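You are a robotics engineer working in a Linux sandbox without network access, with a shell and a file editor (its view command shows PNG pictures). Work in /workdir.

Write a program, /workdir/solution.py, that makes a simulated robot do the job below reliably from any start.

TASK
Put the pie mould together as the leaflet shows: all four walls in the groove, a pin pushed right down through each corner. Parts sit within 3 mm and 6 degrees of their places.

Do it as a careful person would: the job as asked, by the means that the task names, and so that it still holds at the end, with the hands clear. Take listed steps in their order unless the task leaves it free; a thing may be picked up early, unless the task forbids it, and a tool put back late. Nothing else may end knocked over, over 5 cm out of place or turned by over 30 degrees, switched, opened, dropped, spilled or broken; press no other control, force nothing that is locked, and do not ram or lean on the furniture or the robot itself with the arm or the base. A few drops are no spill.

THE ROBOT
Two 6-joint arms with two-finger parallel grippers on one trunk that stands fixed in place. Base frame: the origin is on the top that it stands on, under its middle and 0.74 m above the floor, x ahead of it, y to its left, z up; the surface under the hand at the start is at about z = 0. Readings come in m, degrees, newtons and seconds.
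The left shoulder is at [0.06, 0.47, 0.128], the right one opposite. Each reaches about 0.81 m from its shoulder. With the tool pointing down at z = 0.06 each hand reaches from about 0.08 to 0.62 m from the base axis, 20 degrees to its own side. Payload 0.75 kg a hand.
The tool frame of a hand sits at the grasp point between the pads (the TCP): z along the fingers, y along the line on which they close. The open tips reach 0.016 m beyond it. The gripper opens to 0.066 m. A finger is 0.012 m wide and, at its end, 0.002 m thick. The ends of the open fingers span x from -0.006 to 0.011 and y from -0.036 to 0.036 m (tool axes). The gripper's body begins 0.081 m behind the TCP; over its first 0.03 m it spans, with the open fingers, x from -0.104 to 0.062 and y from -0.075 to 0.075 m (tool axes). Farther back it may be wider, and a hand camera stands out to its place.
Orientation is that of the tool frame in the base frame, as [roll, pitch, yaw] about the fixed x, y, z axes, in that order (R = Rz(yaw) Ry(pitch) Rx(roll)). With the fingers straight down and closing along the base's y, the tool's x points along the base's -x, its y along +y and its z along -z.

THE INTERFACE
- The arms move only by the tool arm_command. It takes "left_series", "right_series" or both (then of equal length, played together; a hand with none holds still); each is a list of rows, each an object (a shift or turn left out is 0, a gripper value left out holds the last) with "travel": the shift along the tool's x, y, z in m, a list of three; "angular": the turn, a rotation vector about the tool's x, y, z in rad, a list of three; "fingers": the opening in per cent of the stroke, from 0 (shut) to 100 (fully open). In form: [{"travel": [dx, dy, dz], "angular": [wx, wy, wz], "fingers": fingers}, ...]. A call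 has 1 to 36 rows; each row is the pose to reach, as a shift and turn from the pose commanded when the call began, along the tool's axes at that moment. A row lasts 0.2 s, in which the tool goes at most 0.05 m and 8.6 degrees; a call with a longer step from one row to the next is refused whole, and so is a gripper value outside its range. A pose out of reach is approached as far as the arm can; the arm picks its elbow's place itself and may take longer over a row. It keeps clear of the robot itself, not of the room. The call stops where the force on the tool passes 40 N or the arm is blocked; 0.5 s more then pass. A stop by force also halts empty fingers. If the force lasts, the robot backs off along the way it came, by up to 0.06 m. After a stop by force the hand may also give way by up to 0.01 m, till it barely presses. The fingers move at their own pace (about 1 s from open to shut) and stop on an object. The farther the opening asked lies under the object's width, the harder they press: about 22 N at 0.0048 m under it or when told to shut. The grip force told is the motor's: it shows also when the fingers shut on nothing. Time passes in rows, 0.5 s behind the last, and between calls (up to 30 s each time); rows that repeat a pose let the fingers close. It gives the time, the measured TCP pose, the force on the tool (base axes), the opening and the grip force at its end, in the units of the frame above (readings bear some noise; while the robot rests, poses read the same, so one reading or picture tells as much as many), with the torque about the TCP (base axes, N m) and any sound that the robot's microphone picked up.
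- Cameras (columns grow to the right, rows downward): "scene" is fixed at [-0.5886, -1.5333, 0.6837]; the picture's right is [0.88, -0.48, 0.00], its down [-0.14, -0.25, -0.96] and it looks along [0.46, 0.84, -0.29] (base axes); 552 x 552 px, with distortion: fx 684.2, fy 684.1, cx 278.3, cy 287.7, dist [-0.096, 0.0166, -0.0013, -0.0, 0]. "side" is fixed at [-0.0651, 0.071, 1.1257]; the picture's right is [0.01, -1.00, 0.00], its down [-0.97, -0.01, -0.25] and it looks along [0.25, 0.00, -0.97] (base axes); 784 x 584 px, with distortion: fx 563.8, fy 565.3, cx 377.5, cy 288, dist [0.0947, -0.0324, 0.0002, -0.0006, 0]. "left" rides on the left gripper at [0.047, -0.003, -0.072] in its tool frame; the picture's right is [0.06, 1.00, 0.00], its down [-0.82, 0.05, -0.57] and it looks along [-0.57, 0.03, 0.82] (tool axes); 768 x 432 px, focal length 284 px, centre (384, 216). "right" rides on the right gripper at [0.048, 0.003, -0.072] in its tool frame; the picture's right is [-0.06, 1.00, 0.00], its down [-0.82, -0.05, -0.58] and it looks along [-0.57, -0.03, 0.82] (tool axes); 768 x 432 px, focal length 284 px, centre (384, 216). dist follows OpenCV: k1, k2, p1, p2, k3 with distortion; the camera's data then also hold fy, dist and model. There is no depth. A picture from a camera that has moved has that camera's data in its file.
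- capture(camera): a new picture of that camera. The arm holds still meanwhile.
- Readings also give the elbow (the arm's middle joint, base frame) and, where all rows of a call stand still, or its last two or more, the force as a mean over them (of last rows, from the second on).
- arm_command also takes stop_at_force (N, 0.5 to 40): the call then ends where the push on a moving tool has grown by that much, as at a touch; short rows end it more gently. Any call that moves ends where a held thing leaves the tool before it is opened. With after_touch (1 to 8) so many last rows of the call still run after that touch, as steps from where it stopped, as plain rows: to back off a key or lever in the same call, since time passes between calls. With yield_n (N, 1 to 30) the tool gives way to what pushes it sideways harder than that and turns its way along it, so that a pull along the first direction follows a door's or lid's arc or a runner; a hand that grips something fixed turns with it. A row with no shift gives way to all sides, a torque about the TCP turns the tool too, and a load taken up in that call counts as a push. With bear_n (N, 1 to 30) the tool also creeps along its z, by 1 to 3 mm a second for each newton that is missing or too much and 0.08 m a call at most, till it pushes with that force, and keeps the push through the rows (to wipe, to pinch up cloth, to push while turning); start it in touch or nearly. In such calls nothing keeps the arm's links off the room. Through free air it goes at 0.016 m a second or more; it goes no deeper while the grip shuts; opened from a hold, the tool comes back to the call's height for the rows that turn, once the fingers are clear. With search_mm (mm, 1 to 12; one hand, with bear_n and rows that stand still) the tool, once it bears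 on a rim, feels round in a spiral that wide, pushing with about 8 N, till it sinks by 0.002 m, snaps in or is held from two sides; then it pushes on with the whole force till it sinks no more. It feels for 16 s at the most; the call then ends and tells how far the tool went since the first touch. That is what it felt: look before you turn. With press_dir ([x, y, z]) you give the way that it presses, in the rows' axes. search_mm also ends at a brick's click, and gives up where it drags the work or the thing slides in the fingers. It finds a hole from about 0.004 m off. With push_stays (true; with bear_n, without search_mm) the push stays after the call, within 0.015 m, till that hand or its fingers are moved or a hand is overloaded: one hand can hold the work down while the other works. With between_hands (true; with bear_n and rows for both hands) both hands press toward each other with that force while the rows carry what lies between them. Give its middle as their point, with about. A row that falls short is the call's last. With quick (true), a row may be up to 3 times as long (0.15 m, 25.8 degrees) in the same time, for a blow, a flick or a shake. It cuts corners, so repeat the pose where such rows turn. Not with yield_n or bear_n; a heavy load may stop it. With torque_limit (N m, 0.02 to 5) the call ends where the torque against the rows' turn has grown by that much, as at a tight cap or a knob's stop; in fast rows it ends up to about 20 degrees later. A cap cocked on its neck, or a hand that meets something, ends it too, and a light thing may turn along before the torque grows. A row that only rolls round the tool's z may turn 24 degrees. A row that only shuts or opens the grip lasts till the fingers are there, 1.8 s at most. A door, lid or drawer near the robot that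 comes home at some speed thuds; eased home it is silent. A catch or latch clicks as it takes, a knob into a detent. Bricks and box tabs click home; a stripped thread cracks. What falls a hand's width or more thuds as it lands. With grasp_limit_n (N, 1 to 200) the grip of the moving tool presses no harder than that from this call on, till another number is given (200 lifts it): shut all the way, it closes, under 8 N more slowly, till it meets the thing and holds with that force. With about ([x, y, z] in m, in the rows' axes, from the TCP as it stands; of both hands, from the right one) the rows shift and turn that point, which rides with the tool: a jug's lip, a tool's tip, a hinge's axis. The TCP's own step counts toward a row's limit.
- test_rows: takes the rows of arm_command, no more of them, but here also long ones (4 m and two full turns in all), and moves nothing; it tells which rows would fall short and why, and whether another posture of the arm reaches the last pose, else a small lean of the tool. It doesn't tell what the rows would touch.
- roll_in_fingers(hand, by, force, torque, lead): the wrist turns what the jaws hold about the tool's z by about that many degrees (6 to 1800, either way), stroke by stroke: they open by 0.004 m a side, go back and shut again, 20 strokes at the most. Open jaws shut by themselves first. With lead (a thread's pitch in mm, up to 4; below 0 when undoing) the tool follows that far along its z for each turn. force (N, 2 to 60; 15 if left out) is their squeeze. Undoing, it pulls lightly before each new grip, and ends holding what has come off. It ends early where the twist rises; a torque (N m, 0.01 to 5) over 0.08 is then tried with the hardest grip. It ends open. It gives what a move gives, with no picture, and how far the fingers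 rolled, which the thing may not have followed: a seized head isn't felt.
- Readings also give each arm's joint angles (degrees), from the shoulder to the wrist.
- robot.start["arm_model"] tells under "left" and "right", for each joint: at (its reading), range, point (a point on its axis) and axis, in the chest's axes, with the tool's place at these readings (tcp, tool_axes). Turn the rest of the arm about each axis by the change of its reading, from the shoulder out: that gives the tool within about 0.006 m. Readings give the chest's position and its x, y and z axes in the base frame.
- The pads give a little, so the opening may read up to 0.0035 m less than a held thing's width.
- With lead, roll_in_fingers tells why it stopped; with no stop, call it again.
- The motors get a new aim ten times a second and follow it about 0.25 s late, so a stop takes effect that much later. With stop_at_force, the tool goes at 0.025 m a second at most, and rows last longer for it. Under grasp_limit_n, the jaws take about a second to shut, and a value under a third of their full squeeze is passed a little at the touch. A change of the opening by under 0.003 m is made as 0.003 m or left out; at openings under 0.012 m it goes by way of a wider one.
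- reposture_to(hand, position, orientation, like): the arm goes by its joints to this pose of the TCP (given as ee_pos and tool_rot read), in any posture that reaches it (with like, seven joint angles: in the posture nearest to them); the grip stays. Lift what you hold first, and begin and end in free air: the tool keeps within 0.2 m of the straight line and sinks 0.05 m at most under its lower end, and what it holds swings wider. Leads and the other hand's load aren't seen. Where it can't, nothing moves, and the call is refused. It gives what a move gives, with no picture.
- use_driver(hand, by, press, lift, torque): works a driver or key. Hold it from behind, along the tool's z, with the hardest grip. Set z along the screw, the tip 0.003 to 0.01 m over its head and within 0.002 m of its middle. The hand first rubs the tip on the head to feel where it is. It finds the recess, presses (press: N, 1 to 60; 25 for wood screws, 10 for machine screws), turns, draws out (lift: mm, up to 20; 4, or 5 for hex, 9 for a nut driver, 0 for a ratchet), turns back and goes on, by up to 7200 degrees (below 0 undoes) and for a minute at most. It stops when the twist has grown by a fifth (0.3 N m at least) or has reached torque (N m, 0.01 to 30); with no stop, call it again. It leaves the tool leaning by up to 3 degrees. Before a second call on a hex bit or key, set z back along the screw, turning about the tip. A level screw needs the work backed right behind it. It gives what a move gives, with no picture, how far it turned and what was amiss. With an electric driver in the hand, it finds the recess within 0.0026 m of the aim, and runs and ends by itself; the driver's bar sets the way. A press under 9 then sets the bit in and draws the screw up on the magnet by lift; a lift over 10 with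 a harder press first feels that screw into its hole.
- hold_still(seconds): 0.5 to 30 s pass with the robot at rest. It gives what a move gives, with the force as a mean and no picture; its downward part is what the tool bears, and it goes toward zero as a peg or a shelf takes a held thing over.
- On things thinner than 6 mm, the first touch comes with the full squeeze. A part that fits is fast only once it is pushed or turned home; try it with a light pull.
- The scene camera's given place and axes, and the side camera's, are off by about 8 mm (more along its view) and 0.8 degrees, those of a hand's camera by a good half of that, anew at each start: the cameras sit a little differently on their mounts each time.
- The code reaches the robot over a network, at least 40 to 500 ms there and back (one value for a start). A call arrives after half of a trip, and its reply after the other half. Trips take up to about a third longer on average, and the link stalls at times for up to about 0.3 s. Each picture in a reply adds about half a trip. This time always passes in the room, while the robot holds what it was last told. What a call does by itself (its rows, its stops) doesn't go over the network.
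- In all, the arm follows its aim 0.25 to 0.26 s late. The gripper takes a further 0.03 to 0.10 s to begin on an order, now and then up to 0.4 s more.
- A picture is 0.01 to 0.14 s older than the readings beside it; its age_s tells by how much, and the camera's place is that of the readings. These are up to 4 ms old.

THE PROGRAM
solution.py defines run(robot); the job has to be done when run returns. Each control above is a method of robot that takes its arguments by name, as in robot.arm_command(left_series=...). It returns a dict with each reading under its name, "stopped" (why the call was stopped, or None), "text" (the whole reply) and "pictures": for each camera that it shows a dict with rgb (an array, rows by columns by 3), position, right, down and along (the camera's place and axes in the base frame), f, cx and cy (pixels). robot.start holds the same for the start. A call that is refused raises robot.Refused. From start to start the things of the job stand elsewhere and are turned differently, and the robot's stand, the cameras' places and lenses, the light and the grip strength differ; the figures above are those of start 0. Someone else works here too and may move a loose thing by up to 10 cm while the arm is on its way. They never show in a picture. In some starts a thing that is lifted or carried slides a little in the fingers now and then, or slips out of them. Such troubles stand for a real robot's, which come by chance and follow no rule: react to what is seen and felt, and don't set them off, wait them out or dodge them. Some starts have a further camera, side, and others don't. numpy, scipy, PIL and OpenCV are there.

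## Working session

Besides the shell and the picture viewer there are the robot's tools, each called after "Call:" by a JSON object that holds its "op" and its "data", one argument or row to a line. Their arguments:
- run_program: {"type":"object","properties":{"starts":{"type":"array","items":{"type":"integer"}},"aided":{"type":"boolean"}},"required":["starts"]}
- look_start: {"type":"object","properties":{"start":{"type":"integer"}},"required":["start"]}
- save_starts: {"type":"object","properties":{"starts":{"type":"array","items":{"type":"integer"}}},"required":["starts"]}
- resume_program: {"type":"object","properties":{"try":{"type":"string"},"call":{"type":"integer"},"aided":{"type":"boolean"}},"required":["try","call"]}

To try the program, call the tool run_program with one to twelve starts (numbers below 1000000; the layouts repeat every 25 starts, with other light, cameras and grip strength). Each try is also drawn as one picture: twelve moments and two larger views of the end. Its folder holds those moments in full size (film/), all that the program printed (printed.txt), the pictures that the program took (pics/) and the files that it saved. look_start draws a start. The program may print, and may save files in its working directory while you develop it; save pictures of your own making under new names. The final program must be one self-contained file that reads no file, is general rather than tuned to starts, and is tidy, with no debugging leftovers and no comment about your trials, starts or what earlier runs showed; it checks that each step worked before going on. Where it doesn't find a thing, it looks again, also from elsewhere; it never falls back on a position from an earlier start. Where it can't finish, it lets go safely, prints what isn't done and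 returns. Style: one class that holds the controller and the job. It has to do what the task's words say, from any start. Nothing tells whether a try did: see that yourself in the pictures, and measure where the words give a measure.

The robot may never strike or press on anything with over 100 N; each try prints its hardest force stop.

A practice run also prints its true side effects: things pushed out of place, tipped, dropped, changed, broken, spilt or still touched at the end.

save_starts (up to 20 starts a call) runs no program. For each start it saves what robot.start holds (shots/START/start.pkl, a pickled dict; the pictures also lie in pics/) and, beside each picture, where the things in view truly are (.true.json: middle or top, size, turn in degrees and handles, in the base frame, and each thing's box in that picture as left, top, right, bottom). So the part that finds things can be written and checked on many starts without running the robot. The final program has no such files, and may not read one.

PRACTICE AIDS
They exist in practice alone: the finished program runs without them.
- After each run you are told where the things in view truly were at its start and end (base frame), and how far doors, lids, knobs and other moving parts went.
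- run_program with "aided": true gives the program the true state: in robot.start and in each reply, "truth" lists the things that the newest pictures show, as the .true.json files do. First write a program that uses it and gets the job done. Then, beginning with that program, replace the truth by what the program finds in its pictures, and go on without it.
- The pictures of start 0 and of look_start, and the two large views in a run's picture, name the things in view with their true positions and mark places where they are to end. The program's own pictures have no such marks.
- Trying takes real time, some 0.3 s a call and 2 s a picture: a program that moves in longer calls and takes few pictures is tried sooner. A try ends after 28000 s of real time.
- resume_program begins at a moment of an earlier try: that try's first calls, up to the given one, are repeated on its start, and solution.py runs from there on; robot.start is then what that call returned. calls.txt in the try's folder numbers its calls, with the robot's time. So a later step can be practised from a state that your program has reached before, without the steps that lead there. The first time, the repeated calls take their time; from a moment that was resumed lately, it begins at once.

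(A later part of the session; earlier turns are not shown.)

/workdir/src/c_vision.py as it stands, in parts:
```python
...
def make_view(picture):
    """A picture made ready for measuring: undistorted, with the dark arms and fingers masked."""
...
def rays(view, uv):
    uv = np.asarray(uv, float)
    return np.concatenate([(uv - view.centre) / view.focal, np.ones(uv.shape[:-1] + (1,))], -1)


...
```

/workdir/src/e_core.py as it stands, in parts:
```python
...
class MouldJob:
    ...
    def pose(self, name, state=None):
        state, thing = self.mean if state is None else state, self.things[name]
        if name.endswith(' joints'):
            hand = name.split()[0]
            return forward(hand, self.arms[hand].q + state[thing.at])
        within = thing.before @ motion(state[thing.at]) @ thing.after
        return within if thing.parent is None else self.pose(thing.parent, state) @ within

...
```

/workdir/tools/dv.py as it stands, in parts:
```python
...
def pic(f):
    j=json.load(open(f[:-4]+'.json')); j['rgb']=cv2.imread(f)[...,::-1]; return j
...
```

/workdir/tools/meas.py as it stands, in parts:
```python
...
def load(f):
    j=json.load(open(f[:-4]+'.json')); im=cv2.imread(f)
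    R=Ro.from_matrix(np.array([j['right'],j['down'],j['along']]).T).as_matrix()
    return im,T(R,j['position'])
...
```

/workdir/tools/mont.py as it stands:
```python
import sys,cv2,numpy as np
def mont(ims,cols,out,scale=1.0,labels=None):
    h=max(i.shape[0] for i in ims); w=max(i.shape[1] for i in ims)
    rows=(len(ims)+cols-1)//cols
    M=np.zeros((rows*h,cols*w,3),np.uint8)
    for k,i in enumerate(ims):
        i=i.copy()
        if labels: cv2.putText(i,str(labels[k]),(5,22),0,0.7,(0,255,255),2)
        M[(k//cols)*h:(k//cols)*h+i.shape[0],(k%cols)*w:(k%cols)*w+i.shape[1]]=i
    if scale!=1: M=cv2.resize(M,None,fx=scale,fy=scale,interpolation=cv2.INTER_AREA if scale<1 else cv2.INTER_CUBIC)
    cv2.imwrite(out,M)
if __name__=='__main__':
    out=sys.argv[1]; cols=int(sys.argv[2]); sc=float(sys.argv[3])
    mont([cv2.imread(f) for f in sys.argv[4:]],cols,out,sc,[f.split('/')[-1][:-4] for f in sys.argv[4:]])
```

```bash
cd /workdir; cat src/d_arm.py src/e_core.py
```

```text
# ---------------------------------------------------------------- the arms

SHOULDERS = {'left': np.array([0.06, 0.47, 0.128]), 'right': np.array([0.06, -0.47, 0.128])}
UPPER_ARM, FOREARM, HAND_LENGTH = np.array([0.06, 0, 0.3]), 0.3, 0.1997
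JOINT_LIMITS = np.radians([(-175, -104, 2, -175, -105, -175), (175, 70, 178, 175, 126, 175)])


def links(hand, q):
    """The frames of the elbow, the wrist and the tool for six joint angles."""
    upper = turn(Z * q[0]) @ turn(Y * q[1])
    elbow = frame(SHOULDERS[hand] + upper @ UPPER_ARM, upper @ turn(Y * q[2]))
    wrist = elbow @ frame(Z * FOREARM, turn(Z * q[3]) @ turn(Y * q[4]))
    return elbow, wrist, wrist @ level(0, 0, HAND_LENGTH, q[5])


def forward(hand, q):
    return links(hand, q)[2]


def backward(hand, pose):
    """The joint angles for a tool pose, elbow up and wrist bent down; the nearest stretch if it is out of reach."""
    wrist = pose[:3, 3] - HAND_LENGTH * pose[:3, 2] - SHOULDERS[hand]
    span, upper, crook = norm(wrist), norm(UPPER_ARM), math.atan2(UPPER_ARM[0], UPPER_ARM[2])
    bend = math.acos(np.clip((span ** 2 - upper ** 2 - FOREARM ** 2) / (2 * upper * FOREARM), -1, 1))
    lean = math.atan2(norm(wrist[:2]), wrist[2]) - math.atan2(FOREARM * math.sin(bend), upper + FOREARM * math.cos(bend))
    waist = math.atan2(wrist[1], wrist[0])
    rest = (turn(Z * waist) @ turn(Y * (lean + bend))).T @ pose[:3, :3]
    return np.array([waist, lean - crook, bend + crook, math.atan2(rest[1, 2], rest[0, 2]),
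                     math.acos(np.clip(rest[2, 2], -1, 1)), math.atan2(rest[2, 1], -rest[2, 0])])


def friction_band(hand, q):
    """How far each joint's aim may differ from its angle before it moves; the shoulder's grows with the reach."""
    reach = norm((forward(hand, q)[:3, 3] - SHOULDERS[hand])[:2])
    return np.radians([0.25, 0.05 + 1.25 * reach, 0.45, 0.08, 0.06, 0.2])


def eased(steps):
    """Shares of a way in about that many even steps, with a gentle end."""
    sizes = np.r_[np.ones(int(steps) + 1), 0.6, 0.25]
    return np.cumsum(sizes) / sizes.sum()


# ---------------------------------------------------------------- the controller and the job

HANDS = ('left', 'right')
OTHER = {'left': 'right', 'right': 'left'}
STROKE = 0.066
JOINT_ERROR = np.radians([1.5, 1.5, 2, 2.5, 2.5, 2.5])
POSTURE_ERROR = spread(1.3, 0.7)
STATION_ERROR = spread((25, 25, 0.1), (0.05, 0.05, 5))
NUDGE = spread((2, 2, 0), (0, 0, 1.2))


class MouldJob:
    """Keeps one joint estimate of the arms' errors and of all things' poses, and builds the mould with it."""

    def __init__(self, robot):
        self.robot = robot
        self.things, self.mean, self.cover = {}, np.zeros(0), np.zeros((0, 0))
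        self.arms = {}
        for hand in HANDS:
            arm = self.arms[hand] = SimpleNamespace(load=None)
            self.read(hand, robot.start)
            arm.aim, arm.leads = arm.q, np.outer((-1, 1), friction_band(hand, arm.q))
            self.attach(hand + ' joints', None, frame(), JOINT_ERROR)
            self.attach(hand, hand + ' joints', frame(), POSTURE_ERROR)
            self.attach(hand + ' fingers', hand, frame(), np.zeros(6))

    # ------------------------------------------------------------ the estimate

    def attach(self, name, parent, within, sigma, model=None, pivot=None):
        """Say that a thing lies at a pose within its parent, give or take a motion about the pivot."""
        if name not in self.things:
            self.things[name] = SimpleNamespace(at=np.arange(6) + len(self.mean), model=model)
            self.mean, self.cover = np.pad(self.mean, (0, 6)), np.pad(self.cover, (0, 6))
        thing = self.things[name]
        thing.parent, thing.before = parent, within if pivot is None else pivot
        thing.after = inv(thing.before) @ within
        self.mean[thing.at] = self.cover[thing.at] = self.cover[:, thing.at] = 0
        self.doubt(name, sigma)

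    def doubt(self, name, sigma):
        at = self.things[name].at
        self.cover[at, at] += sigma ** 2

    def pose(self, name, state=None):
        state, thing = self.mean if state is None else state, self.things[name]
        if name.endswith(' joints'):
            hand = name.split()[0]
            return forward(hand, self.arms[hand].q + state[thing.at])
        within = thing.before @ motion(state[thing.at]) @ thing.after
        return within if thing.parent is None else self.pose(thing.parent, state) @ within

    def between(self, origin, name, state=None):
        return inv(self.pose(origin, state)) @ self.pose(name, state)

    def lineage(self, name):
        return [] if name is None else [name] + self.lineage(self.things[name].parent)

    def sensitivity(self, origin, name):
        """How the pose of a thing, seen from another, changes with the state."""
        back, slope = inv(self.between(origin, name)), np.zeros((6, len(self.mean)))
        for link in set(self.lineage(origin)) ^ set(self.lineage(name)):
            for index in self.things[link].at:
                state = self.mean.copy()
                state[index] += 1e-4
                slope[:, index] = six_of(back @ self.between(origin, name, state)) / 1e-4
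        return slope

    def observe(self, view, name, group=(), least=0.35):
        """Fit a thing, with a group of things that go with it, to a view; take the result in if it matches well."""
        pose, slope = self.between(view.camera, name), self.sensitivity(view.camera, name)
        expected = slope @ self.cover @ slope.T + np.diag(spread(0.1, 0.04) ** 2)
        members = [(self.things[member].model, self.between(name, member)) for member in (name, *group)]
        others = [(thing.model, self.between(view.camera, other)) for other, thing in self.things.items()
                  if thing.model and other != name and other not in group]
        result = fit(view, pose, members, others, expected)
        result.good = result.match >= least and result.seen >= 8
        if result.good:
            gain = self.cover @ slope.T @ inv(expected)
            for _ in range(3):
                self.mean += gain @ six_of(inv(self.between(view.camera, name)) @ result.pose)
            self.cover -= gain @ (expected - result.cover) @ gain.T
        return result

    # ------------------------------------------------------------ the cameras

    def look(self, camera):
        view = make_view(self.robot.capture(camera=camera)['pictures'][camera])
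        view.camera = camera + ' camera'
        if view.camera not in self.things:
            if camera in HANDS:
                mount = inv(forward(camera, self.arms[camera].q)) @ view.pose
                self.attach(view.camera, camera, mount, spread((4, 4, 9), 0.5))
            else:
                self.attach(view.camera, None, view.pose, spread((6, 6, 12), 0.8))
        return view

    def calibrate(self, hand):
        """Find how the camera sits on the hand from the outline of the open fingers."""
        view = self.look(hand)
        view.blocked[:] = 0
        self.things[hand + ' fingers'].model = 'fingers'
        return self.observe(view, hand + ' fingers', least=0.5).good

    # ------------------------------------------------------------ moving

    def read(self, hand, reply):
        arm = self.arms[hand]
        rotation = Rotation.from_euler('xyz', reply[hand + '_tool_rot'], degrees=True).as_matrix()
        arm.q = backward(hand, frame(reply[hand + '_ee_pos'], rotation))
        arm.width, arm.force = reply[hand + '_width'], np.array(reply[hand + '_force'])

    def command(self, hand, aims, opening=None, **options):
        """Send rows of joint aims, and let the hand's own error fade with the way that it went."""
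        arm, rows = self.arms[hand], []
        back, before = inv(forward(hand, arm.aim)), arm.q
        for aim in aims:
            step = six_of(back @ forward(hand, aim)).tolist()
            rows.append({'travel': step[:3], 'angular': step[3:]})
            if opening is not None:
                rows[-1]['fingers'] = min(100.0, 100 * opening / STROKE)
        reply = self.robot.arm_command(**{hand + '_series': rows}, **options)
        self.read(hand, reply)
        arm.aim = arm.q + arm.leads.mean(0) if reply['stopped'] else aims[-1]
        kept, at = math.exp(-norm(arm.q - before) / 0.8), self.things[hand].at
        self.mean[at] *= kept
        self.cover[at] *= kept
        self.cover[:, at] *= kept
        self.doubt(hand, POSTURE_ERROR * math.sqrt(1 - kept ** 2) + spread(0.05, 0.03))
        return reply['stopped']

    def joints_for(self, hand, pose):
        """The joint readings at which the tool truly has a pose."""
        own = motion(self.mean[self.things[hand].at])
        return backward(hand, pose @ inv(own)) - self.mean[self.things[hand + ' joints'].at]

    def follow(self, hand, path, opening=None, free=True, **options):
        """Go through joint readings, leading each joint by its friction. In free air, learn the leads from the miss."""
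        arm, aims, joints = self.arms[hand], [], np.arange(6)
        anchor, lead, way = arm.q, arm.aim - arm.q, np.zeros(6, int)
        widening = friction_band(hand, path[-1]) - friction_band(hand, arm.q)
        arm.leads = arm.leads + np.outer((-1, 1), widening)
        moved, far = np.zeros(6, bool), np.abs(path[-1] - arm.q) > 1.5 * DEG
        for q in path:
            going = np.abs(q - anchor) > 0.06 * DEG
            way, anchor, moved = np.where(going, q > anchor, way), np.where(going, q, anchor), moved | going
            lead = np.where(going, arm.leads[way, joints], lead)
            aims.append(q + lead)
        for first in range(0, len(aims), 36):
            stopped = self.command(hand, aims[first:first + 36], opening, **options)
            if stopped:
                return stopped
        if free and np.abs(arm.q - path[-1]).max() < 3 * DEG:
            error = np.where(moved, arm.aim - arm.q - arm.leads[way, joints], 0)
            arm.leads[way, joints] += error
            middle = arm.leads[way, joints] - (2 * way - 1) * friction_band(hand, arm.q)
            arm.leads = np.where(far, middle + np.outer((-1, 1), friction_band(hand, arm.q)), arm.leads)
        return None

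    def line(self, hand, goal, pace=0.02):
        """Joint readings along a straight line of the tool, at most pace apart."""
        start = self.pose(hand)
        shift, swing = goal[:3, 3] - start[:3, 3], turn_vector(goal[:3, :3] @ start[:3, :3].T)
        return [self.joints_for(hand, frame(start[:3, 3] + share * shift, turn(share * swing) @ start[:3, :3]))
                for share in eased(max(norm(shift) / pace, norm(swing) / (6 * DEG)))]

    def miss(self, hand, goal, reach=0.0):
        """How far the tool is from a goal: the shift of a point reach beyond it, and 100 mm for each radian."""
        error = inv(goal) @ self.pose(hand)
        return norm(carry(error, Z * reach) - Z * reach) + 0.05 * norm(turn_vector(error[:3, :3]))

    def settle(self, hand, goal, within=1.0 * MM, reach=0.0, pace=0.02, opening=None):
        """Go straight to a pose in free air, and correct till the readings put the tool there."""
        for _ in range(5):
            if self.follow(hand, self.line(hand, goal, pace), opening):
                return False
            if self.miss(hand, goal, reach) < within:
                return True
        return False

    def trim(self, hand, goal, point, within=0.4 * MM):
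        """Bring a point of the tool frame over its place at the goal, and the tool to its heading, by the wrist alone."""
        def error(pose):
            return np.r_[(carry(pose, point) - carry(goal, point))[:2], 0.05 * turn_vector(pose[:3, :3] @ goal[:3, :3].T)[2]]

        arm = self.arms[hand]
        for _ in range(4):
            now = self.pose(hand)
            if norm(error(now)) < within:
                return True
            back = inv(forward(hand, arm.q)) 
            slope = np.array([error(now @ back @ forward(hand, arm.q + step)) - error(now) for step in np.eye(6)[3:] * 1e-4])
            change = np.r_[0, 0, 0, np.linalg.solve(slope.T / 1e-4, -error(now))]
            self.follow(hand, [arm.q + share * change for share in eased(0)])
        return norm(error(self.pose(hand))) < 2 * within

    def grip(self, hand, opening):
        self.command(hand, [self.arms[hand].aim] * 4, opening)
```

```bash
cd /workdir; cat tools/dv.py tools/xl3.py tools/xl4.py tools/lay.py tools/log.sh; cat solution.py
```

```text
import sys,json,pickle,time,glob,os
sys.path.insert(0,'/workdir/tools')
from mont import mont
for _f in sorted(glob.glob('/workdir/src/[a-e]_*.py')): exec(compile(open(_f).read(),_f,'exec'))
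np.set_printoptions(precision=2,suppress=True,linewidth=200)
def pic(f):
    j=json.load(open(f[:-4]+'.json')); j['rgb']=cv2.imread(f)[...,::-1]; return j
def canvas(view,sc=2):
    im=np.clip(view.image,0,255).astype('u1')[...,::-1].copy()
    im[view.blocked>0]=(im[view.blocked>0]*.7+(50,0,0)).astype('u1')
    return cv2.resize(im,None,fx=sc,fy=sc,interpolation=cv2.INTER_CUBIC)
def dots(im,view,pose,members,others,sc=2):
    s=samples_of(view,pose,members,others); o,c=find_edges(view,s,1.5)
    for u,oo,cc,v in zip(s.uv,o,c,in_sight(view,s.uv)):
        if v:
            u=(u+.5)*sc-.5
            cv2.circle(im,(int(u[0]*8),int(u[1]*8)),7,(0,255,0) if cc>.25 and abs(oo)<1 else (255,0,255),-1,cv2.LINE_AA,3)
    return im
def mm(six): return np.r_[six[:3]*1000,six[3:]/DEG].round(2)
def rpose(r,h): return frame(r[h+'_ee_pos'],Rotation.from_euler('xyz',r[h+'_tool_rot'],degrees=True).as_matrix())
def down(yaw,tilt=0): return turn(Z*yaw*DEG)@turn(-Y*tilt*DEG)@np.diag([-1.,1,-1])
from dv import *
class Dev(MouldJob):
    n=0
    def observe(s,view,name,group=(),least=.35):
        before=s.between(view.camera,name); t=time.time()
        r=MouldJob.observe(s,view,name,group,least)
        if not hasattr(view,'im'): s.n+=1; view.im=canvas(view); view.n=s.n
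        members=[(s.things[m].model,s.between(name,m)) for m in (name,*group)]
        others=[(t_.model,s.between(view.camera,o)) for o,t_ in s.things.items() if t_.model and o!=name and o not in group]
        dots(view.im,view,r.pose,members,others); cv2.imwrite(f'o{view.n:03d}.jpg',view.im)
        print(f'  o{view.n} {view.camera[0]} {name} m {r.match:.2f} n {r.seen:.0f} |x| {norm(r.x):.1f} d',mm(six_of(inv(before)@r.pose)),'sd',mm(np.sqrt(np.diag(r.cover))),f'{time.time()-t:.1f}s')
        return r
    def follow(s,hand,path,*a,**k):
        r=MouldJob.follow(s,hand,path,*a,**k); A=s.arms[hand]; P=forward(hand,A.q); G=forward(hand,path[-1])
        print(f'    f {hand[0]} {len(path)} err',mm(np.r_[carry(P,Z*.08)-carry(G,Z*.08),turn_vector(P[:3,:3]@G[:3,:3].T)]).round(1),'dq',((A.q-path[-1])/DEG),A.force,A.width,r or '')
        return r
    def stations(s,L):
        from lay import things
        t=things(L)
        for n,k in (('base','mould base'),('narrow rack',)*2,('wide rack',)*2,('pin block',)*2):
            s.attach(n,None,level(*t[k][0]['centre'][:2],0,t[k][0]['yaw']*DEG) if k in t else level(.034,-.169,0,-95*DEG),STATION_ERROR*.3,n)
        for i,y in enumerate((1,-1)):
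            s.attach(f'short {i}','narrow rack',level(0,y*.03,.012),spread((1.5,.5,.2),(1.5,.2,1)),'short wall')
            s.attach(f'long {i}','wide rack',level(0,y*.03,.012),spread((1.5,.5,.2),(1.5,.2,.5)),'long wall')
        for i,x in enumerate(BLOCK_HOLES): s.attach(f'pin {i}','pin block',level(x*MM,0,.006),spread((1,1,.2),(2,2,5)),'pin')
    def kids(s,n): return [k for k,t in s.things.items() if t.parent==n and t.model]
    def go(s,h,p,R,**k): return s.settle(h,frame(p,R),**{'within':.003,'pace':.03,**k})
    def truth(s,name,c='side'):
        t=[(x['centre'],x['yaw'],x['tilt']) for x in s.robot.capture(camera=c).get('truth',[]) if x['name']==name]; print('truth',name,t); return t
    def trim(s,h,goal,point,within=.0004):
        r=MouldJob.trim(s,h,goal,point,within); P=s.pose(h)
        print('   trim',r,mm(np.r_[carry(P,point)-carry(goal,point),turn_vector(P[:3,:3]@goal[:3,:3].T)])); return r
from xl3 import *
SEATS={'short':[level(k*.092,0,.004,90*DEG) for k in (-1,1)],'long':[level(0,k*.037,.004,0) for k in (-1,1)],
       'pin':[level(a*.092,b*.037,.006,0) for a in (-1,1) for b in (-1,1)]}
class Ex(Dev):
    def near(s,h,poses): return min(poses,key=lambda g:norm(s.joints_for(h,g)-s.arms[h].q))
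    def take(s,h,w,yaw,z,tilt=0,lift=.11,opening=.04,off=0):
        rack=s.things[w].parent
        k=max((0,1),key=lambda k:math.cos(yaw_of(s.pose(w))+k*math.pi-yaw*DEG))
        G=lambda dz: s.pose(w)@frame((off*(2*k-1),0,z+dz),down(180*k,tilt))
        s.settle(h,G(.09),.005,opening=opening,pace=.03); v=s.look(h); s.observe(v,rack,s.kids(rack))
        s.settle(h,G(.04),.003); v=s.look(h); s.observe(v,rack,s.kids(rack)); s.observe(v,w,least=.3)
        s.settle(h,G(0),.0015,pace=.01); v=s.look(h); s.observe(v,rack,s.kids(rack)); s.observe(v,w,least=.3)
        s.settle(h,G(0),.0012)
        s.grip(h,0); s.grip(h,0); print('width',s.arms[h].width); s.doubt(rack,NUDGE)
        held=s.between(h,w); e=inv(frame((off*(2*k-1),0,z),down(180*k,tilt))); print('held',mm(six_of(held@inv(e))))
        held=frame((e[0,3]*0+held[0,3],0,held[2,3]),e[:3,:3])
        s.attach(w,h,held,spread((2,.6,2),(1,2,1)),pivot=frame()); s.doubt(h,spread(.5,.3))
        s.follow(h,s.line(h,frame(Z*lift)@s.pose(h),.01),free=False)
        v=s.look(h); s.observe(v,w,least=.3)
    def T(s,h,w,seat,off=frame()):
        return s.near(h,[s.pose('base')@seat@off@level(0,0,0,k*math.pi)@s.between(w,h) for k in (0,1)])
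    def see(s,w,seat,cams,also=()):
        for c in cams:
            v=s.look(c); s.observe(v,'base')
            for o in also: s.observe(v,o,least=.3)
            s.observe(v,w,least=.3)
        a=[inv(seat)@s.between('base',w)@level(0,0,0,k*math.pi) for k in (0,1)]
        r=mm(six_of(max(a,key=np.trace))); print('REL',w,r); return r
    def put(s,h,w,seat,lean,hover,also=()):
        up=lambda z: frame(Z*z)
        for z in hover:
            s.settle(h,s.T(h,w,seat,up(z)),.002,.07,pace=.01); s.see(w,seat,[h],also)
        s.settle(h,s.T(h,w,seat,up(hover[-1])),.0012,.07)
        s.follow(h,s.line(h,s.T(h,w,seat,up(-.003)),.003),free=False); s.doubt('base',NUDGE); s.doubt(h,spread(.5,.3)); s.doubt(w,spread(.5,.5))
        r=s.see(w,seat,[h],also)
        if lean:
            s.follow(h,s.line(h,s.T(h,w,seat,frame(Z*-.002,turn(X*lean*DEG))),.002),free=False); s.doubt('base',NUDGE); s.doubt(h,spread(.5,.3)); s.see(w,seat,[h])
        s.attach(w,'base',s.between('base',w),spread((1,1,1),(4,.5,.5)))
        s.grip(h,.03)
        s.follow(h,s.line(h,frame(Z*.04)@s.pose(h),.01)); s.see(w,seat,[h])
        s.follow(h,s.line(h,frame(Z*.06)@s.pose(h),.02))
import json,glob,numpy as np
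def things(i):
    out={}
    for c in ('side','scene','left','right'):
        for j in (i,i+25):
            try: t=json.load(open(f'/workdir/shots/{j}/pics/000_{c}.true.json'))['things']
            except Exception: continue
            d={}
            for x in t: d.setdefault(x['name'],[]).append(x)
            for k,v in d.items():
                if len(v)>len(out.get(k,[])): out[k]=v
    return out
if __name__=='__main__':
  S={'L':np.array([.06,.47]),'R':np.array([.06,-.47])}
  for i in range(25):
    t=things(i); b=t['mould base'][0]; a=np.radians(b['yaw']); R=np.array([[np.cos(a),-np.sin(a)],[np.sin(a),np.cos(a)]]); c=np.array(b['centre'][:2])
    s=f"{i:2d} base {c} {b['yaw']:5.0f} "
    for n,pl in (('short mould wall',[(92,0),(-92,0)]),('long mould wall',[(0,37),(0,-37)]),('corner pin',[(92,37),(92,-37),(-92,37),(-92,-37)])):
        p=np.array([x['centre'][:2] for x in t[n]]); h='L' if p[:,1].mean()>0 else 'R'; o='R' if h=='L' else 'L'
        d=np.linalg.norm(p-S[h],axis=1); d2=np.linalg.norm(p-S[o],axis=1)
        q=c+np.array(pl)@R.T/1000; e=np.linalg.norm(q-S[h],axis=1)
        s+=f"| {n[:5]} {h} pick {d.min():.2f}-{d.max():.2f} (o {d2.min():.2f}) put {e.min():.2f}-{e.max():.2f} "
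    print(s, t.get('leaflet',[{'centre':0}])[0]['centre'])
  print(t['pin block'])
# log.sh RUN : printed.txt without the quiet moves
grep -v '^\.$' /workdir/runs/$1*/printed.txt | cut -c1-${2:-150} | awk '!/^    f/ || /\] \[ *-?[0-9.]+ +-?[0-9.]+ +-?([4-9]|[1-9][0-9])\.[0-9 ]*\]/'
import sys; sys.path.insert(0,'/workdir/tools')
from xl4 import *
def run(robot):
    s=Ex(robot); h='right'
    for k in HANDS: s.grip(k,.066); s.calibrate(k)
    s.stations(0); s.attach('base',None,level(.183,-.045,0,54*DEG),STATION_ERROR*.1)
    W={'short 0':level(-.092,0,.004,90*DEG),'short 1':level(.092,0,.004,-90*DEG),'long 1':level(0,-.037,.004,180*DEG),'long 0':level(0,.037,.004,0)}
    # +y is outward; lean about -x tips the top outward
    for w,l in (('short 0',6),('short 1',6),('long 1',3),('long 0',0)): s.attach(w,'base',W[w]@motion(-np.r_[0,0,0,l*DEG,0,0]),spread((.5,.3,.3),(1,.2,.2)))
    def rel(w): print('REL',w,mm(six_of(inv(W[w])@s.between('base',w))))
    s.go(h,[.2,-.15,.19],down(90)); v=s.look(h); s.observe(v,'base')
    for w in W:
        off=.05 if 'long' in w else 0
        def G(z,y): return [s.pose('base')@W[w]@frame((off*(2*k-1),y,z),down(180*k)) for k in (0,1)]
        k=min((0,1),key=lambda k:abs(s.joints_for(h,G(.08,0)[k])[5]))
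        s.settle(h,G(.125,0)[k],.003,opening=.045); v=s.look(h); s.observe(v,'base'); s.observe(v,w,least=.3); rel(w)
        s.settle(h,G(.085,-.006)[k],.001); v=s.look(h); s.observe(v,'base'); s.observe(v,w,least=.3); rel(w)
        y=(inv(s.pose('base')@W[w])@s.pose(h))[1,3]; print('y',y)
        s.grip(h,2*(-y+.0015-.001)); print('width',s.arms[h].width)
        s.doubt('base',NUDGE*.5); s.attach(w,'base',W[w],spread((.5,.3,.3),(1.5,.2,.2)))
        v=s.look(h); s.observe(v,'base'); s.observe(v,w,least=.3); rel(w)
        s.grip(h,.045)
        s.settle(h,G(.125,-.006)[k],.003); s.doubt(w,spread(.2,(1,.1,.1))); v=s.look(h); s.observe(v,'base'); s.observe(v,w,least=.3); rel(w)
        s.truth(w[:-2]+' mould wall',h)
    s.go(h,[.2,-.15,.19],down(90)); s.truth('short mould wall'); s.truth('long mould wall')
    corners=sorted(SEATS['pin'],key=lambda t:-norm((s.pose('base')@t)[:2,3]-SHOULDERS[h][:2]))
    for i,seat in zip((0,1,2,3),corners):
        w=f'pin {i}'
        s.go(h,[.1,-.2,.2],down(90))
        s.take(h,w,85,.099,off=.0045,lift=.11,opening=.025); s.truth('corner pin',h)
        s.go(h,[.15,-.15,.215],down(54))
        up=lambda z: frame(Z*z)
        def T(z): return s.T(h,w,seat,up(z))
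        s.settle(h,T(.095),.002,.09); s.see(w,seat,[h],W)
        s.settle(h,T(.084),.001,.09); s.see(w,seat,[h],W)
        s.settle(h,T(.083),.0007,.09)
        for z in (.06,.03,.012,-.002):
            s.follow(h,s.line(h,T(z),.003),free=False); s.see(w,seat,[h])
        s.attach(w,'base',s.between('base',w),spread((1,1,1),(1,1,2)))
        s.grip(h,.025)
        s.follow(h,s.line(h,frame(Z*.04)@s.pose(h),.01)); s.see(w,seat,[h]); s.truth('corner pin',h)
        s.follow(h,s.line(h,frame(Z*.04)@s.pose(h),.02))
    s.go(h,[.2,-.25,.2],down(90)); s.truth('corner pin'); s.truth('short mould wall'); s.truth('long mould wall')
    print('.'*3000)
```

View /workdir/start0/pics/000_side.png

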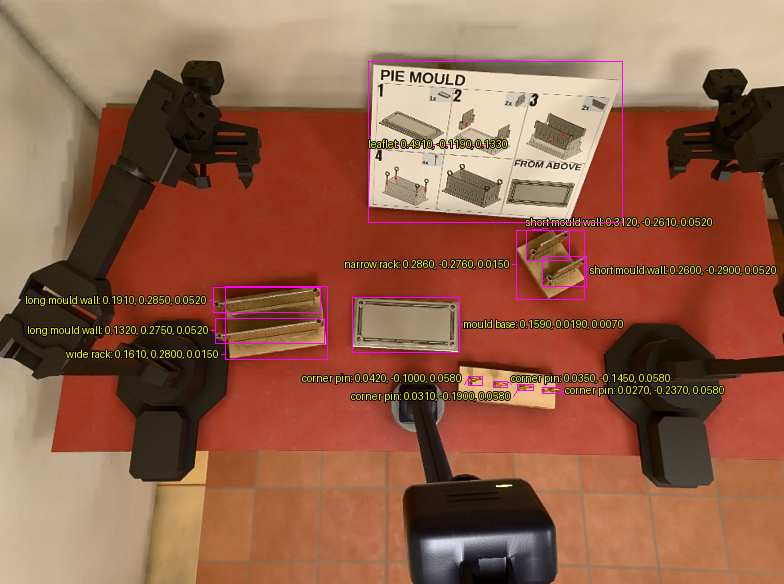

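View /workdir/start0/pics/000_scene.png

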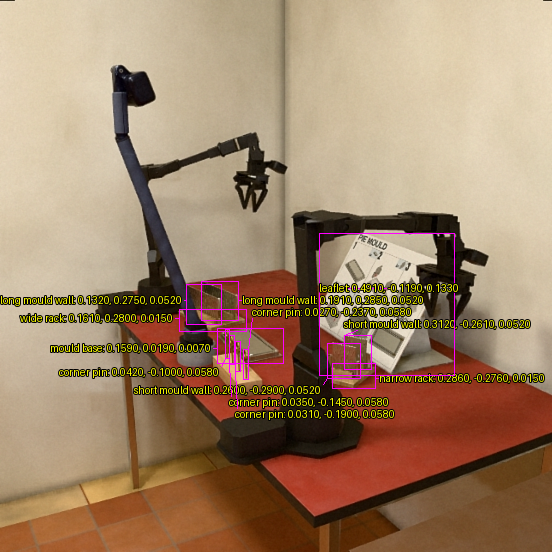

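```bash
cd /workdir; ls runs runs/016_start0 | head -80; cat runs/016_start0/calls.txt | sed -n '1,10p;180,190p'; cd tools; python lay.py; cat ../shots/0/pics/000_side.true.json | head -c 5000
```

```text
runs:
003_start1
004_start0
005_start0
006_start0
007_start0
008_start0
008_start3
008_start6
009_start0
010_start0
011_start0
012_start0
013_start0
014_start0
015_start0
016_start0
017_start0

runs/016_start0:
calls.txt
film
film.png
o001.jpg
o002.jpg
o003.jpg
o004.jpg
o005.jpg
o006.jpg
o007.jpg
o008.jpg
o009.jpg
o010.jpg
o011.jpg
o012.jpg
o013.jpg
o014.jpg
o015.jpg
o016.jpg
o017.jpg
o018.jpg
o019.jpg
o020.jpg
o021.jpg
o022.jpg
o023.jpg
o024.jpg
o025.jpg
o026.jpg
o027.jpg
o028.jpg
o029.jpg
o030.jpg
o031.jpg
o032.jpg
o033.jpg
o034.jpg
o035.jpg
o036.jpg
o037.jpg
o038.jpg
o039.jpg
o040.jpg
o041.jpg
pics
printed.txt
solution.py
1 0.1 s capture
2 0.4 s capture
3 4.8 s arm_command
4 8.0 s arm_command
5 9.2 s arm_command
6 9.2 s capture
7 11.6 s arm_command
8 11.7 s capture
9 13.4 s arm_command
10 14.6 s arm_command
180 265.2 s arm_command
181 265.3 s capture
182 267.9 s arm_command
183 269.8 s arm_command
184 269.9 s capture
185 272.2 s arm_command
186 275.0 s arm_command
187 276.2 s arm_command
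188 276.3 s capture
189 276.4 s capture
 0 base [0.159 0.019]    88 | short R pick 0.27-0.33 (o 0.77) put 0.41-0.59 | long  L pick 0.21-0.23 (o 0.75) put 0.45-0.47 | corne R pick 0.24-0.37 (o 0.57) put 0.40-0.60  [0.491, -0.119, 0.133]
 1 base [0.175 0.012]    36 | short R pick 0.32-0.36 (o 0.75) put 0.43-0.57 | long  L pick 0.23-0.29 (o 0.77) put 0.44-0.51 | corne R pick 0.16-0.29 (o 0.65) put 0.40-0.59  [0.502, 0.038, 0.133]
 2 base [ 0.244 -0.044]    47 | short R pick 0.29-0.33 (o 0.70) put 0.38-0.55 | long  L pick 0.23-0.26 (o 0.76) put 0.51-0.58 | corne R pick 0.24-0.37 (o 0.57) put 0.36-0.56  [0.504, -0.111, 0.133]
 3 base [0.195 0.041]   -21 | short L pick 0.22-0.25 (o 0.71) put 0.40-0.51 | long  R pick 0.27-0.28 (o 0.66) put 0.49-0.57 | corne L pick 0.25-0.30 (o 0.75) put 0.37-0.54  0
 4 base [0.224 0.051]   -63 | short L pick 0.19-0.21 (o 0.73) put 0.36-0.54 | long  R pick 0.25-0.26 (o 0.69) put 0.52-0.57 | corne L pick 0.22-0.27 (o 0.75) put 0.36-0.55  0
 5 base [ 0.191 -0.005]    34 | short L pick 0.25-0.26 (o 0.70) put 0.47-0.53 | long  R pick 0.24-0.28 (o 0.76) put 0.46-0.51 | corne L pick 0.26-0.37 (o 0.72) put 0.43-0.56  0
 6 base [ 0.22  -0.022]   -34 | short L pick 0.29-0.31 (o 0.63) put 0.45-0.59 | long  R pick 0.20-0.24 (o 0.71) put 0.44-0.51 | corne L pick 0.21-0.29 (o 0.72) put 0.42-0.61  0
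 7 base [0.219 0.001]   167 | short L pick 0.30-0.31 (o 0.64) put 0.45-0.55 | long  R pick 0.29-0.29 (o 0.65) put 0.46-0.53 | corne L pick 0.27-0.40 (o 0.66) put 0.42-0.58  0
 8 base [0.197 0.101]    -5 | short L pick 0.20-0.20 (o 0.74) put 0.36-0.44 | long  R pick 0.27-0.30 (o 0.64) put 0.55-0.62 | corne L pick 0.21-0.31 (o 0.70) put 0.33-0.47  0
 9 base [ 0.129 -0.018]   -97 | short R pick 0.25-0.29 (o 0.76) put 0.37-0.55 | long  L pick 0.23-0.25 (o 0.70) put 0.48-0.50 | corne R pick 0.16-0.28 (o 0.66) put 0.37-0.55  [0.475, -0.05, 0.133]
10 base [0.209 0.012]   -86 | short R pick 0.28-0.29 (o 0.69) put 0.42-0.59 | long  L pick 0.26-0.27 (o 0.67) put 0.47-0.49 | corne R pick 0.24-0.37 (o 0.57) put 0.41-0.60  [0.443, -0.001, 0.133]
11 base [0.154 0.055]   -74 | short R pick 0.35-0.37 (o 0.67) put 0.45-0.62 | long  L pick 0.16-0.22 (o 0.87) put 0.43-0.43 | corne R pick 0.19-0.32 (o 0.62) put 0.43-0.63  [0.459, 0.169, 0.133]
12 base [0.24  0.035]   118 | short L pick 0.24-0.25 (o 0.70) put 0.38-0.56 | long  R pick 0.26-0.26 (o 0.68) put 0.51-0.56 | corne L pick 0.20-0.29 (o 0.75) put 0.38-0.57  0
13 base [0.189 0.079]   -85 | short R pick 0.35-0.37 (o 0.62) put 0.48-0.65 | long  L pick 0.18-0.24 (o 0.87) put 0.40-0.42 | corne R pick 0.22-0.36 (o 0.58) put 0.47-0.66  [0.391, 0.011, 0.133]
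14 base [0.151 0.016]   104 | short L pick 0.22-0.25 (o 0.73) put 0.37-0.55 | long  R pick 0.24-0.25 (o 0.70) put 0.48-0.51 | corne L pick 0.18-0.29 (o 0.65) put 0.37-0.56  0
15 base [0.151 0.003]  -100 | short R pick 0.23-0.28 (o 0.72) put 0.39-0.57 | long  L pick 0.22-0.23 (o 0.71) put 0.46-0.49 | corne R pick 0.16-0.30 (o 0.65) put 0.39-0.58  [0.368, -0.029, 0.133]
16 base [0.153 0.056]    74 | short L pick 0.21-0.22 (o 0.73) put 0.35-0.51 | long  R pick 0.24-0.25 (o 0.69) put 0.53-0.54 | corne L pick 0.19-0.22 (o 0.77) put 0.33-0.52  0
17 base [0.075 0.132]    12 | short L pick 0.17-0.20 (o 0.75) put 0.34-0.36 | long  R pick 0.37-0.41 (o 0.61) put 0.57-0.64 | corne L pick 0.23-0.27 (o 0.75) put 0.30-0.40  0
18 base [0.114 0.137]   -11 | short L pick 0.18-0.19 (o 0.76) put 0.32-0.38 | long  R pick 0.22-0.24 (o 0.70) put 0.57-0.65 | corne L pick 0.21-0.23 (o 0.76) put 0.28-0.41  0
19 base [0.171 0.08 ]    63 | short L pick 0.17-0.20 (o 0.76) put 0.34-0.48 | long  R pick 0.27-0.28 (o 0.68) put 0.55-0.57 | corne L pick 0.22-0.26 (o 0.73) put 0.31-0.50  0
20 base [0.268 0.069]  -106 | short R pick 0.34-0.39 (o 0.66) put 0.49-0.67 | long  L pick 0.22-0.23 (o 0.71) put 0.43-0.48 | corne R pick 0.20-0.33 (o 0.61) put 0.48-0.67  [0.489, 0.149, 0.133]
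21 base [0.206 0.099]    -3 | short L pick 0.22-0.22 (o 0.72) put 0.37-0.44 | long  R pick 0.25-0.28 (o 0.72) put 0.55-0.62 | corne L pick 0.24-0.37 (o 0.73) put 0.33-0.48  0
22 base [0.19  0.116]    -4 | short R pick 0.32-0.34 (o 0.66) put 0.59-0.62 | long  L pick 0.16-0.22 (o 0.85) put 0.34-0.41 | corne R pick 0.22-0.34 (o 0.60) put 0.56-0.66  0
23 base [0.179 0.019]    91 | short R pick 0.34-0.36 (o 0.63) put 0.41-0.59 | long  L pick 0.19-0.23 (o 0.78) put 0.46-0.48 | corne R pick 0.19-0.32 (o 0.62) put 0.41-0.60  [0.451, 0.011, 0.133]
24 base [0.214 0.006]  -103 | short R pick 0.23-0.25 (o 0.74) put 0.41-0.59 | long  L pick 0.25-0.27 (o 0.68) put 0.47-0.51 | corne R pick 0.23-0.36 (o 0.58) put 0.41-0.60  [0.404, -0.013, 0.133]
[{'name': 'pin block', 'centre': [0.041, -0.177, 0.018], 'size': [0.18, 0.06, 0.036], 'yaw': -67.0, 'tilt': 0, 'foot_top_z': [0.0, 0.036], 'box': [245, 242, 343, 286]}]
{"time_s": 0.0, "things": [{"name": "mould base", "centre": [0.159, 0.019, 0.007], "size": [0.212, 0.102, 0.014], "yaw": 88.0, "tilt": 0, "foot_top_z": [0.0, 0.014], "box": [352, 297, 459, 352]}, {"name": "short mould wall", "centre": [0.26, -0.29, 0.052], "size": [0.085, 0.011, 0.08], "yaw": -61.0, "tilt": 0, "foot_top_z": [0.012, 0.092], "box": [542, 256, 586, 286]}, {"name": "long mould wall", "centre": [0.132, 0.275, 0.052], "size": [0.195, 0.011, 0.08], "yaw": -81.0, "tilt": 0, "foot_top_z": [0.012, 0.092], "box": [215, 318, 324, 343]}, {"name": "short mould wall", "centre": [0.312, -0.261, 0.052], "size": [0.085, 0.011, 0.08], "yaw": -61.0, "tilt": 0, "foot_top_z": [0.012, 0.092], "box": [526, 230, 569, 260]}, {"name": "long mould wall", "centre": [0.191, 0.285, 0.052], "size": [0.195, 0.011, 0.08], "yaw": -81.0, "tilt": 0, "foot_top_z": [0.012, 0.092], "box": [213, 287, 320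, 312]}, {"name": "corner pin", "centre": [0.042, -0.1, 0.058], "size": [0.024, 0.01, 0.104], "yaw": -95.0, "tilt": 2, "foot_top_z": [0.006, 0.11], "box": [468, 376, 482, 385]}, {"name": "corner pin", "centre": [0.035, -0.145, 0.058], "size": [0.024, 0.01, 0.104], "yaw": -95.0, "tilt": 2, "foot_top_z": [0.006, 0.11], "box": [493, 381, 507, 387]}, {"name": "corner pin", "centre": [0.031, -0.19, 0.058], "size": [0.024, 0.01, 0.104], "yaw": -95.0, "tilt": 2, "foot_top_z": [0.006, 0.11], "box": [517, 384, 533, 390]}, {"name": "corner pin", "centre": [0.027, -0.237, 0.058], "size": [0.024, 0.01, 0.104], "yaw": -95.0, "tilt": 2, "foot_top_z": [0.006, 0.11], "box": [542, 387, 561, 393]}, {"name": "narrow rack", "centre": [0.286, -0.276, 0.015], "size": [0.086, 0.12, 0.029], "yaw": -61.0, "tilt": 0, "foot_top_z": [0.0, 0.029], "box": [516, 230, 584, 299]}, {"name": "wide rack", "centre": [0.161, 0.28, 0.015], "size": [0.19, 0.12, 0.029], "yaw": -81.0, "tilt": 0, "foot_top_z": [0.0, 0.029], "box": [225, 286, 327, 359]}, {"name": "leaflet", "centre": [0.491, -0.119, 0.133], "size": [0.42, 0.193, 0.265], "yaw": -94.0, "tilt": 0, "foot_top_z": [0.0, 0.265], "box": [368, 61, 622, 222]}]}
```

```bash
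cd /workdir/tools; cat > t9.py <<'E'
from dv import *
a=make_view(pic('/workdir/shots/0/pics/000_scene.png')); b=make_view(pic('/workdir/shots/0/pics/000_side.png'))
def onplane(v,uv,axis,val):
    d=v.pose[:3,:3]@rays(v,uv); o=v.pose[:3,3]; return (o+d*(val-o[axis])/d[axis]).round(3)
np.set_printoptions(precision=3)
for uv in ((195,338),(160,235),(122,135),(120,70),(152,95)): print(uv,onplane(a,uv,1,0))
for uv in ((373,65),(620,79),(573,217),(371,206)):
    print(uv,[onplane(b,uv,2,z) for z in (0,.265)])
import pickle
for i in range(25):
    s=pickle.load(open(f'/workdir/shots/{i}/start.pkl','rb')); print(i,s['left_ee_pos'],s['left_tool_rot'],s['right_ee_pos'],s['right_tool_rot'],s['chest position'],np.round(s['pictures']['side']['position'],2))
E
python t9.py; python mont.py /workdir/view/m.png 5 0.42 $(for i in $(seq 0 24); do echo ../shots/$i/pics/000_side.png; done)
```

```text
(195, 338) [0.    0.    0.059]
(160, 235) [-0.078  0.     0.334]
(122, 135) [-0.154  0.     0.569]
(120, 70) [-0.15   0.     0.707]
(152, 95) [-0.08   0.     0.654]
(373, 65) [array([0.755, 0.087, 0.   ]), array([0.562, 0.083, 0.265])]
(620, 79) [array([ 0.724, -0.477,  0.   ]), array([ 0.538, -0.348,  0.265])]
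(573, 217) [array([ 0.387, -0.343,  0.   ]), array([ 0.28 , -0.246,  0.265])]
(371, 206) [array([0.408, 0.088, 0.   ]), array([0.297, 0.084, 0.265])]
0 [0.317, 0.3099, 0.3279] [179.4, -0.9, 180.0] [0.3944, -0.4687, 0.2021] [-179.9, -1.2, -180.0] [0.0001, 0.0, 0.128] [-0.07  0.07  1.13]
1 [0.3094, 0.1718, 0.2412] [179.1, -0.8, 179.8] [0.3304, -0.1208, 0.2118] [-179.0, -0.8, -179.5] [0.0001, -0.0, 0.128] [-0.1   0.1   0.99]
2 [0.3178, 0.1553, 0.2693] [179.1, -0.8, 179.7] [0.3434, -0.0731, 0.2106] [-179.0, -0.9, -179.5] [0.0, 0.0001, 0.1279] [-0.12  0.15  1.07]
3 [0.3331, 0.2527, 0.2502] [179.4, -0.8, 179.9] [0.2868, -0.0141, 0.2329] [-178.8, -0.7, -179.6] [0.0001, -0.0, 0.128] [ 0.31 -0.14  1.04]
4 [0.295, 0.1963, 0.2964] [179.2, -0.7, 179.8] [0.3468, -0.0545, 0.2111] [-179.0, -0.8, -179.5] [0.0, -0.0, 0.1279] [ 0.09 -0.27  0.96]
5 [0.3116, 0.1671, 0.2655] [179.2, -0.8, 179.8] [0.3299, -0.1213, 0.2126] [-179.1, -0.8, -179.6] [-0.0002, 0.0, 0.1279] [0.11 0.01 1.04]
6 [0.3551, 0.2199, 0.2131] [179.2, -0.9, 179.8] [0.2805, -0.06, 0.2391] [-178.9, -0.7, -179.6] [-0.0001, 0.0, 0.1278] [ 0.13 -0.26  1.  ]
7 [0.3723, 0.1896, 0.2127] [179.2, -0.9, 179.8] [0.2687, -0.1041, 0.2703] [-178.9, -0.7, -179.7] [0.0001, -0.0, 0.128] [ 0.34 -0.01  1.01]
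8 [0.2974, 0.3391, 0.3183] [179.5, -0.8, 179.9] [0.3947, -0.4696, 0.202] [-179.9, -1.1, 179.8] [-0.0002, -0.0001, 0.1281] [ 0.41 -0.01  1.06]
9 [0.3421, 0.0861, 0.2408] [178.9, -0.8, 179.6] [0.3159, -0.1571, 0.2126] [-179.1, -0.8, -179.6] [-0.0, -0.0002, 0.128] [-0.5  -0.38  0.57]
10 [0.3542, 0.2212, 0.213] [179.2, -0.9, 179.7] [0.3415, -0.0829, 0.2111] [-178.9, -0.8, -179.6] [0.0001, 0.0, 0.1279] [-0.06  0.34  0.98]
11 [0.2719, 0.3717, 0.281] [179.5, -0.8, 179.9] [0.2873, -0.0068, 0.2107] [-178.7, -0.5, -179.6] [-0.0001, 0.0001, 0.1278] [-0.12 -0.05  1.01]
12 [0.4348, 0.3787, 0.2373] [179.6, -1.2, 179.9] [0.3498, -0.0371, 0.214] [-179.4, -0.4, -179.6] [0.0002, -0.0, 0.128] [0.33 0.14 1.04]
13 [0.3447, 0.4881, 0.3004] [179.9, -1.1, -180.0] [0.2866, 0.0079, 0.2114] [-179.0, -0.6, -179.4] [-0.0001, 0.0001, 0.1279] [-0.16  0.34  1.04]
14 [0.2926, 0.1995, 0.3001] [179.1, -0.8, 179.8] [0.2756, -0.0823, 0.2582] [-178.9, -0.6, -179.5] [0.0003, -0.0001, 0.1281] [ 0.14 -0.11  0.99]
15 [0.3339, 0.1129, 0.2116] [179.0, -0.7, 179.8] [0.3289, -0.1277, 0.2599] [-179.2, -0.8, -179.6] [-0.0001, 0.0001, 0.1279] [-0.33 -0.01  1.3 ]
16 [0.2706, 0.2291, 0.3304] [179.2, -0.8, 179.8] [0.2869, -0.0089, 0.2107] [-178.9, -0.7, -179.5] [0.0002, -0.0001, 0.1279] [ 0.02 -0.02  1.05]
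17 [0.2956, 0.38, 0.321] [179.6, -0.8, -180.0] [0.3947, -0.4701, 0.2023] [-179.9, -1.1, -179.7] [-0.0, 0.0001, 0.128] [ 0.36 -0.04  1.12]
18 [0.2548, 0.3332, 0.345] [179.4, -0.8, -180.0] [0.2873, 0.0061, 0.2099] [-178.7, -0.7, -179.5] [0.0, 0.0001, 0.1279] [0.06 0.09 1.04]
19 [0.3308, 0.2565, 0.268] [179.4, -0.8, 179.9] [0.3466, -0.0572, 0.2111] [-178.9, -0.8, -179.6] [-0.0001, -0.0002, 0.128] [ 0.31 -0.12  0.99]
20 [0.3961, 0.2728, 0.2129] [179.4, -1.1, 179.9] [0.3469, -0.0565, 0.2105] [-178.8, -0.9, -179.6] [-0.0, -0.0001, 0.1279] [-0.    0.07  1.05]
21 [0.3279, 0.2597, 0.2726] [179.3, -0.8, 179.7] [0.338, -0.0967, 0.2114] [-178.9, -0.8, -179.5] [0.0001, -0.0001, 0.128] [ 0.35 -0.14  1.01]
22 [0.3238, 0.4113, 0.298] [179.8, -0.8, -179.9] [0.3944, -0.4696, 0.202] [-179.9, -1.2, -179.6] [-0.0, -0.0001, 0.128] [-0.03  0.07  1.16]
23 [0.2712, 0.2286, 0.318] [179.2, -0.7, 179.9] [0.3424, -0.08, 0.2422] [-179.0, -0.8, -179.5] [-0.0002, -0.0002, 0.1279] [-0.07 -0.18  1.02]
24 [0.3605, 0.2107, 0.2131] [179.3, -0.9, 179.8] [0.3245, -0.1359, 0.2119] [-179.0, -0.9, -179.7] [-0.0001, 0.0001, 0.128] [0.13 0.01 1.01]
```

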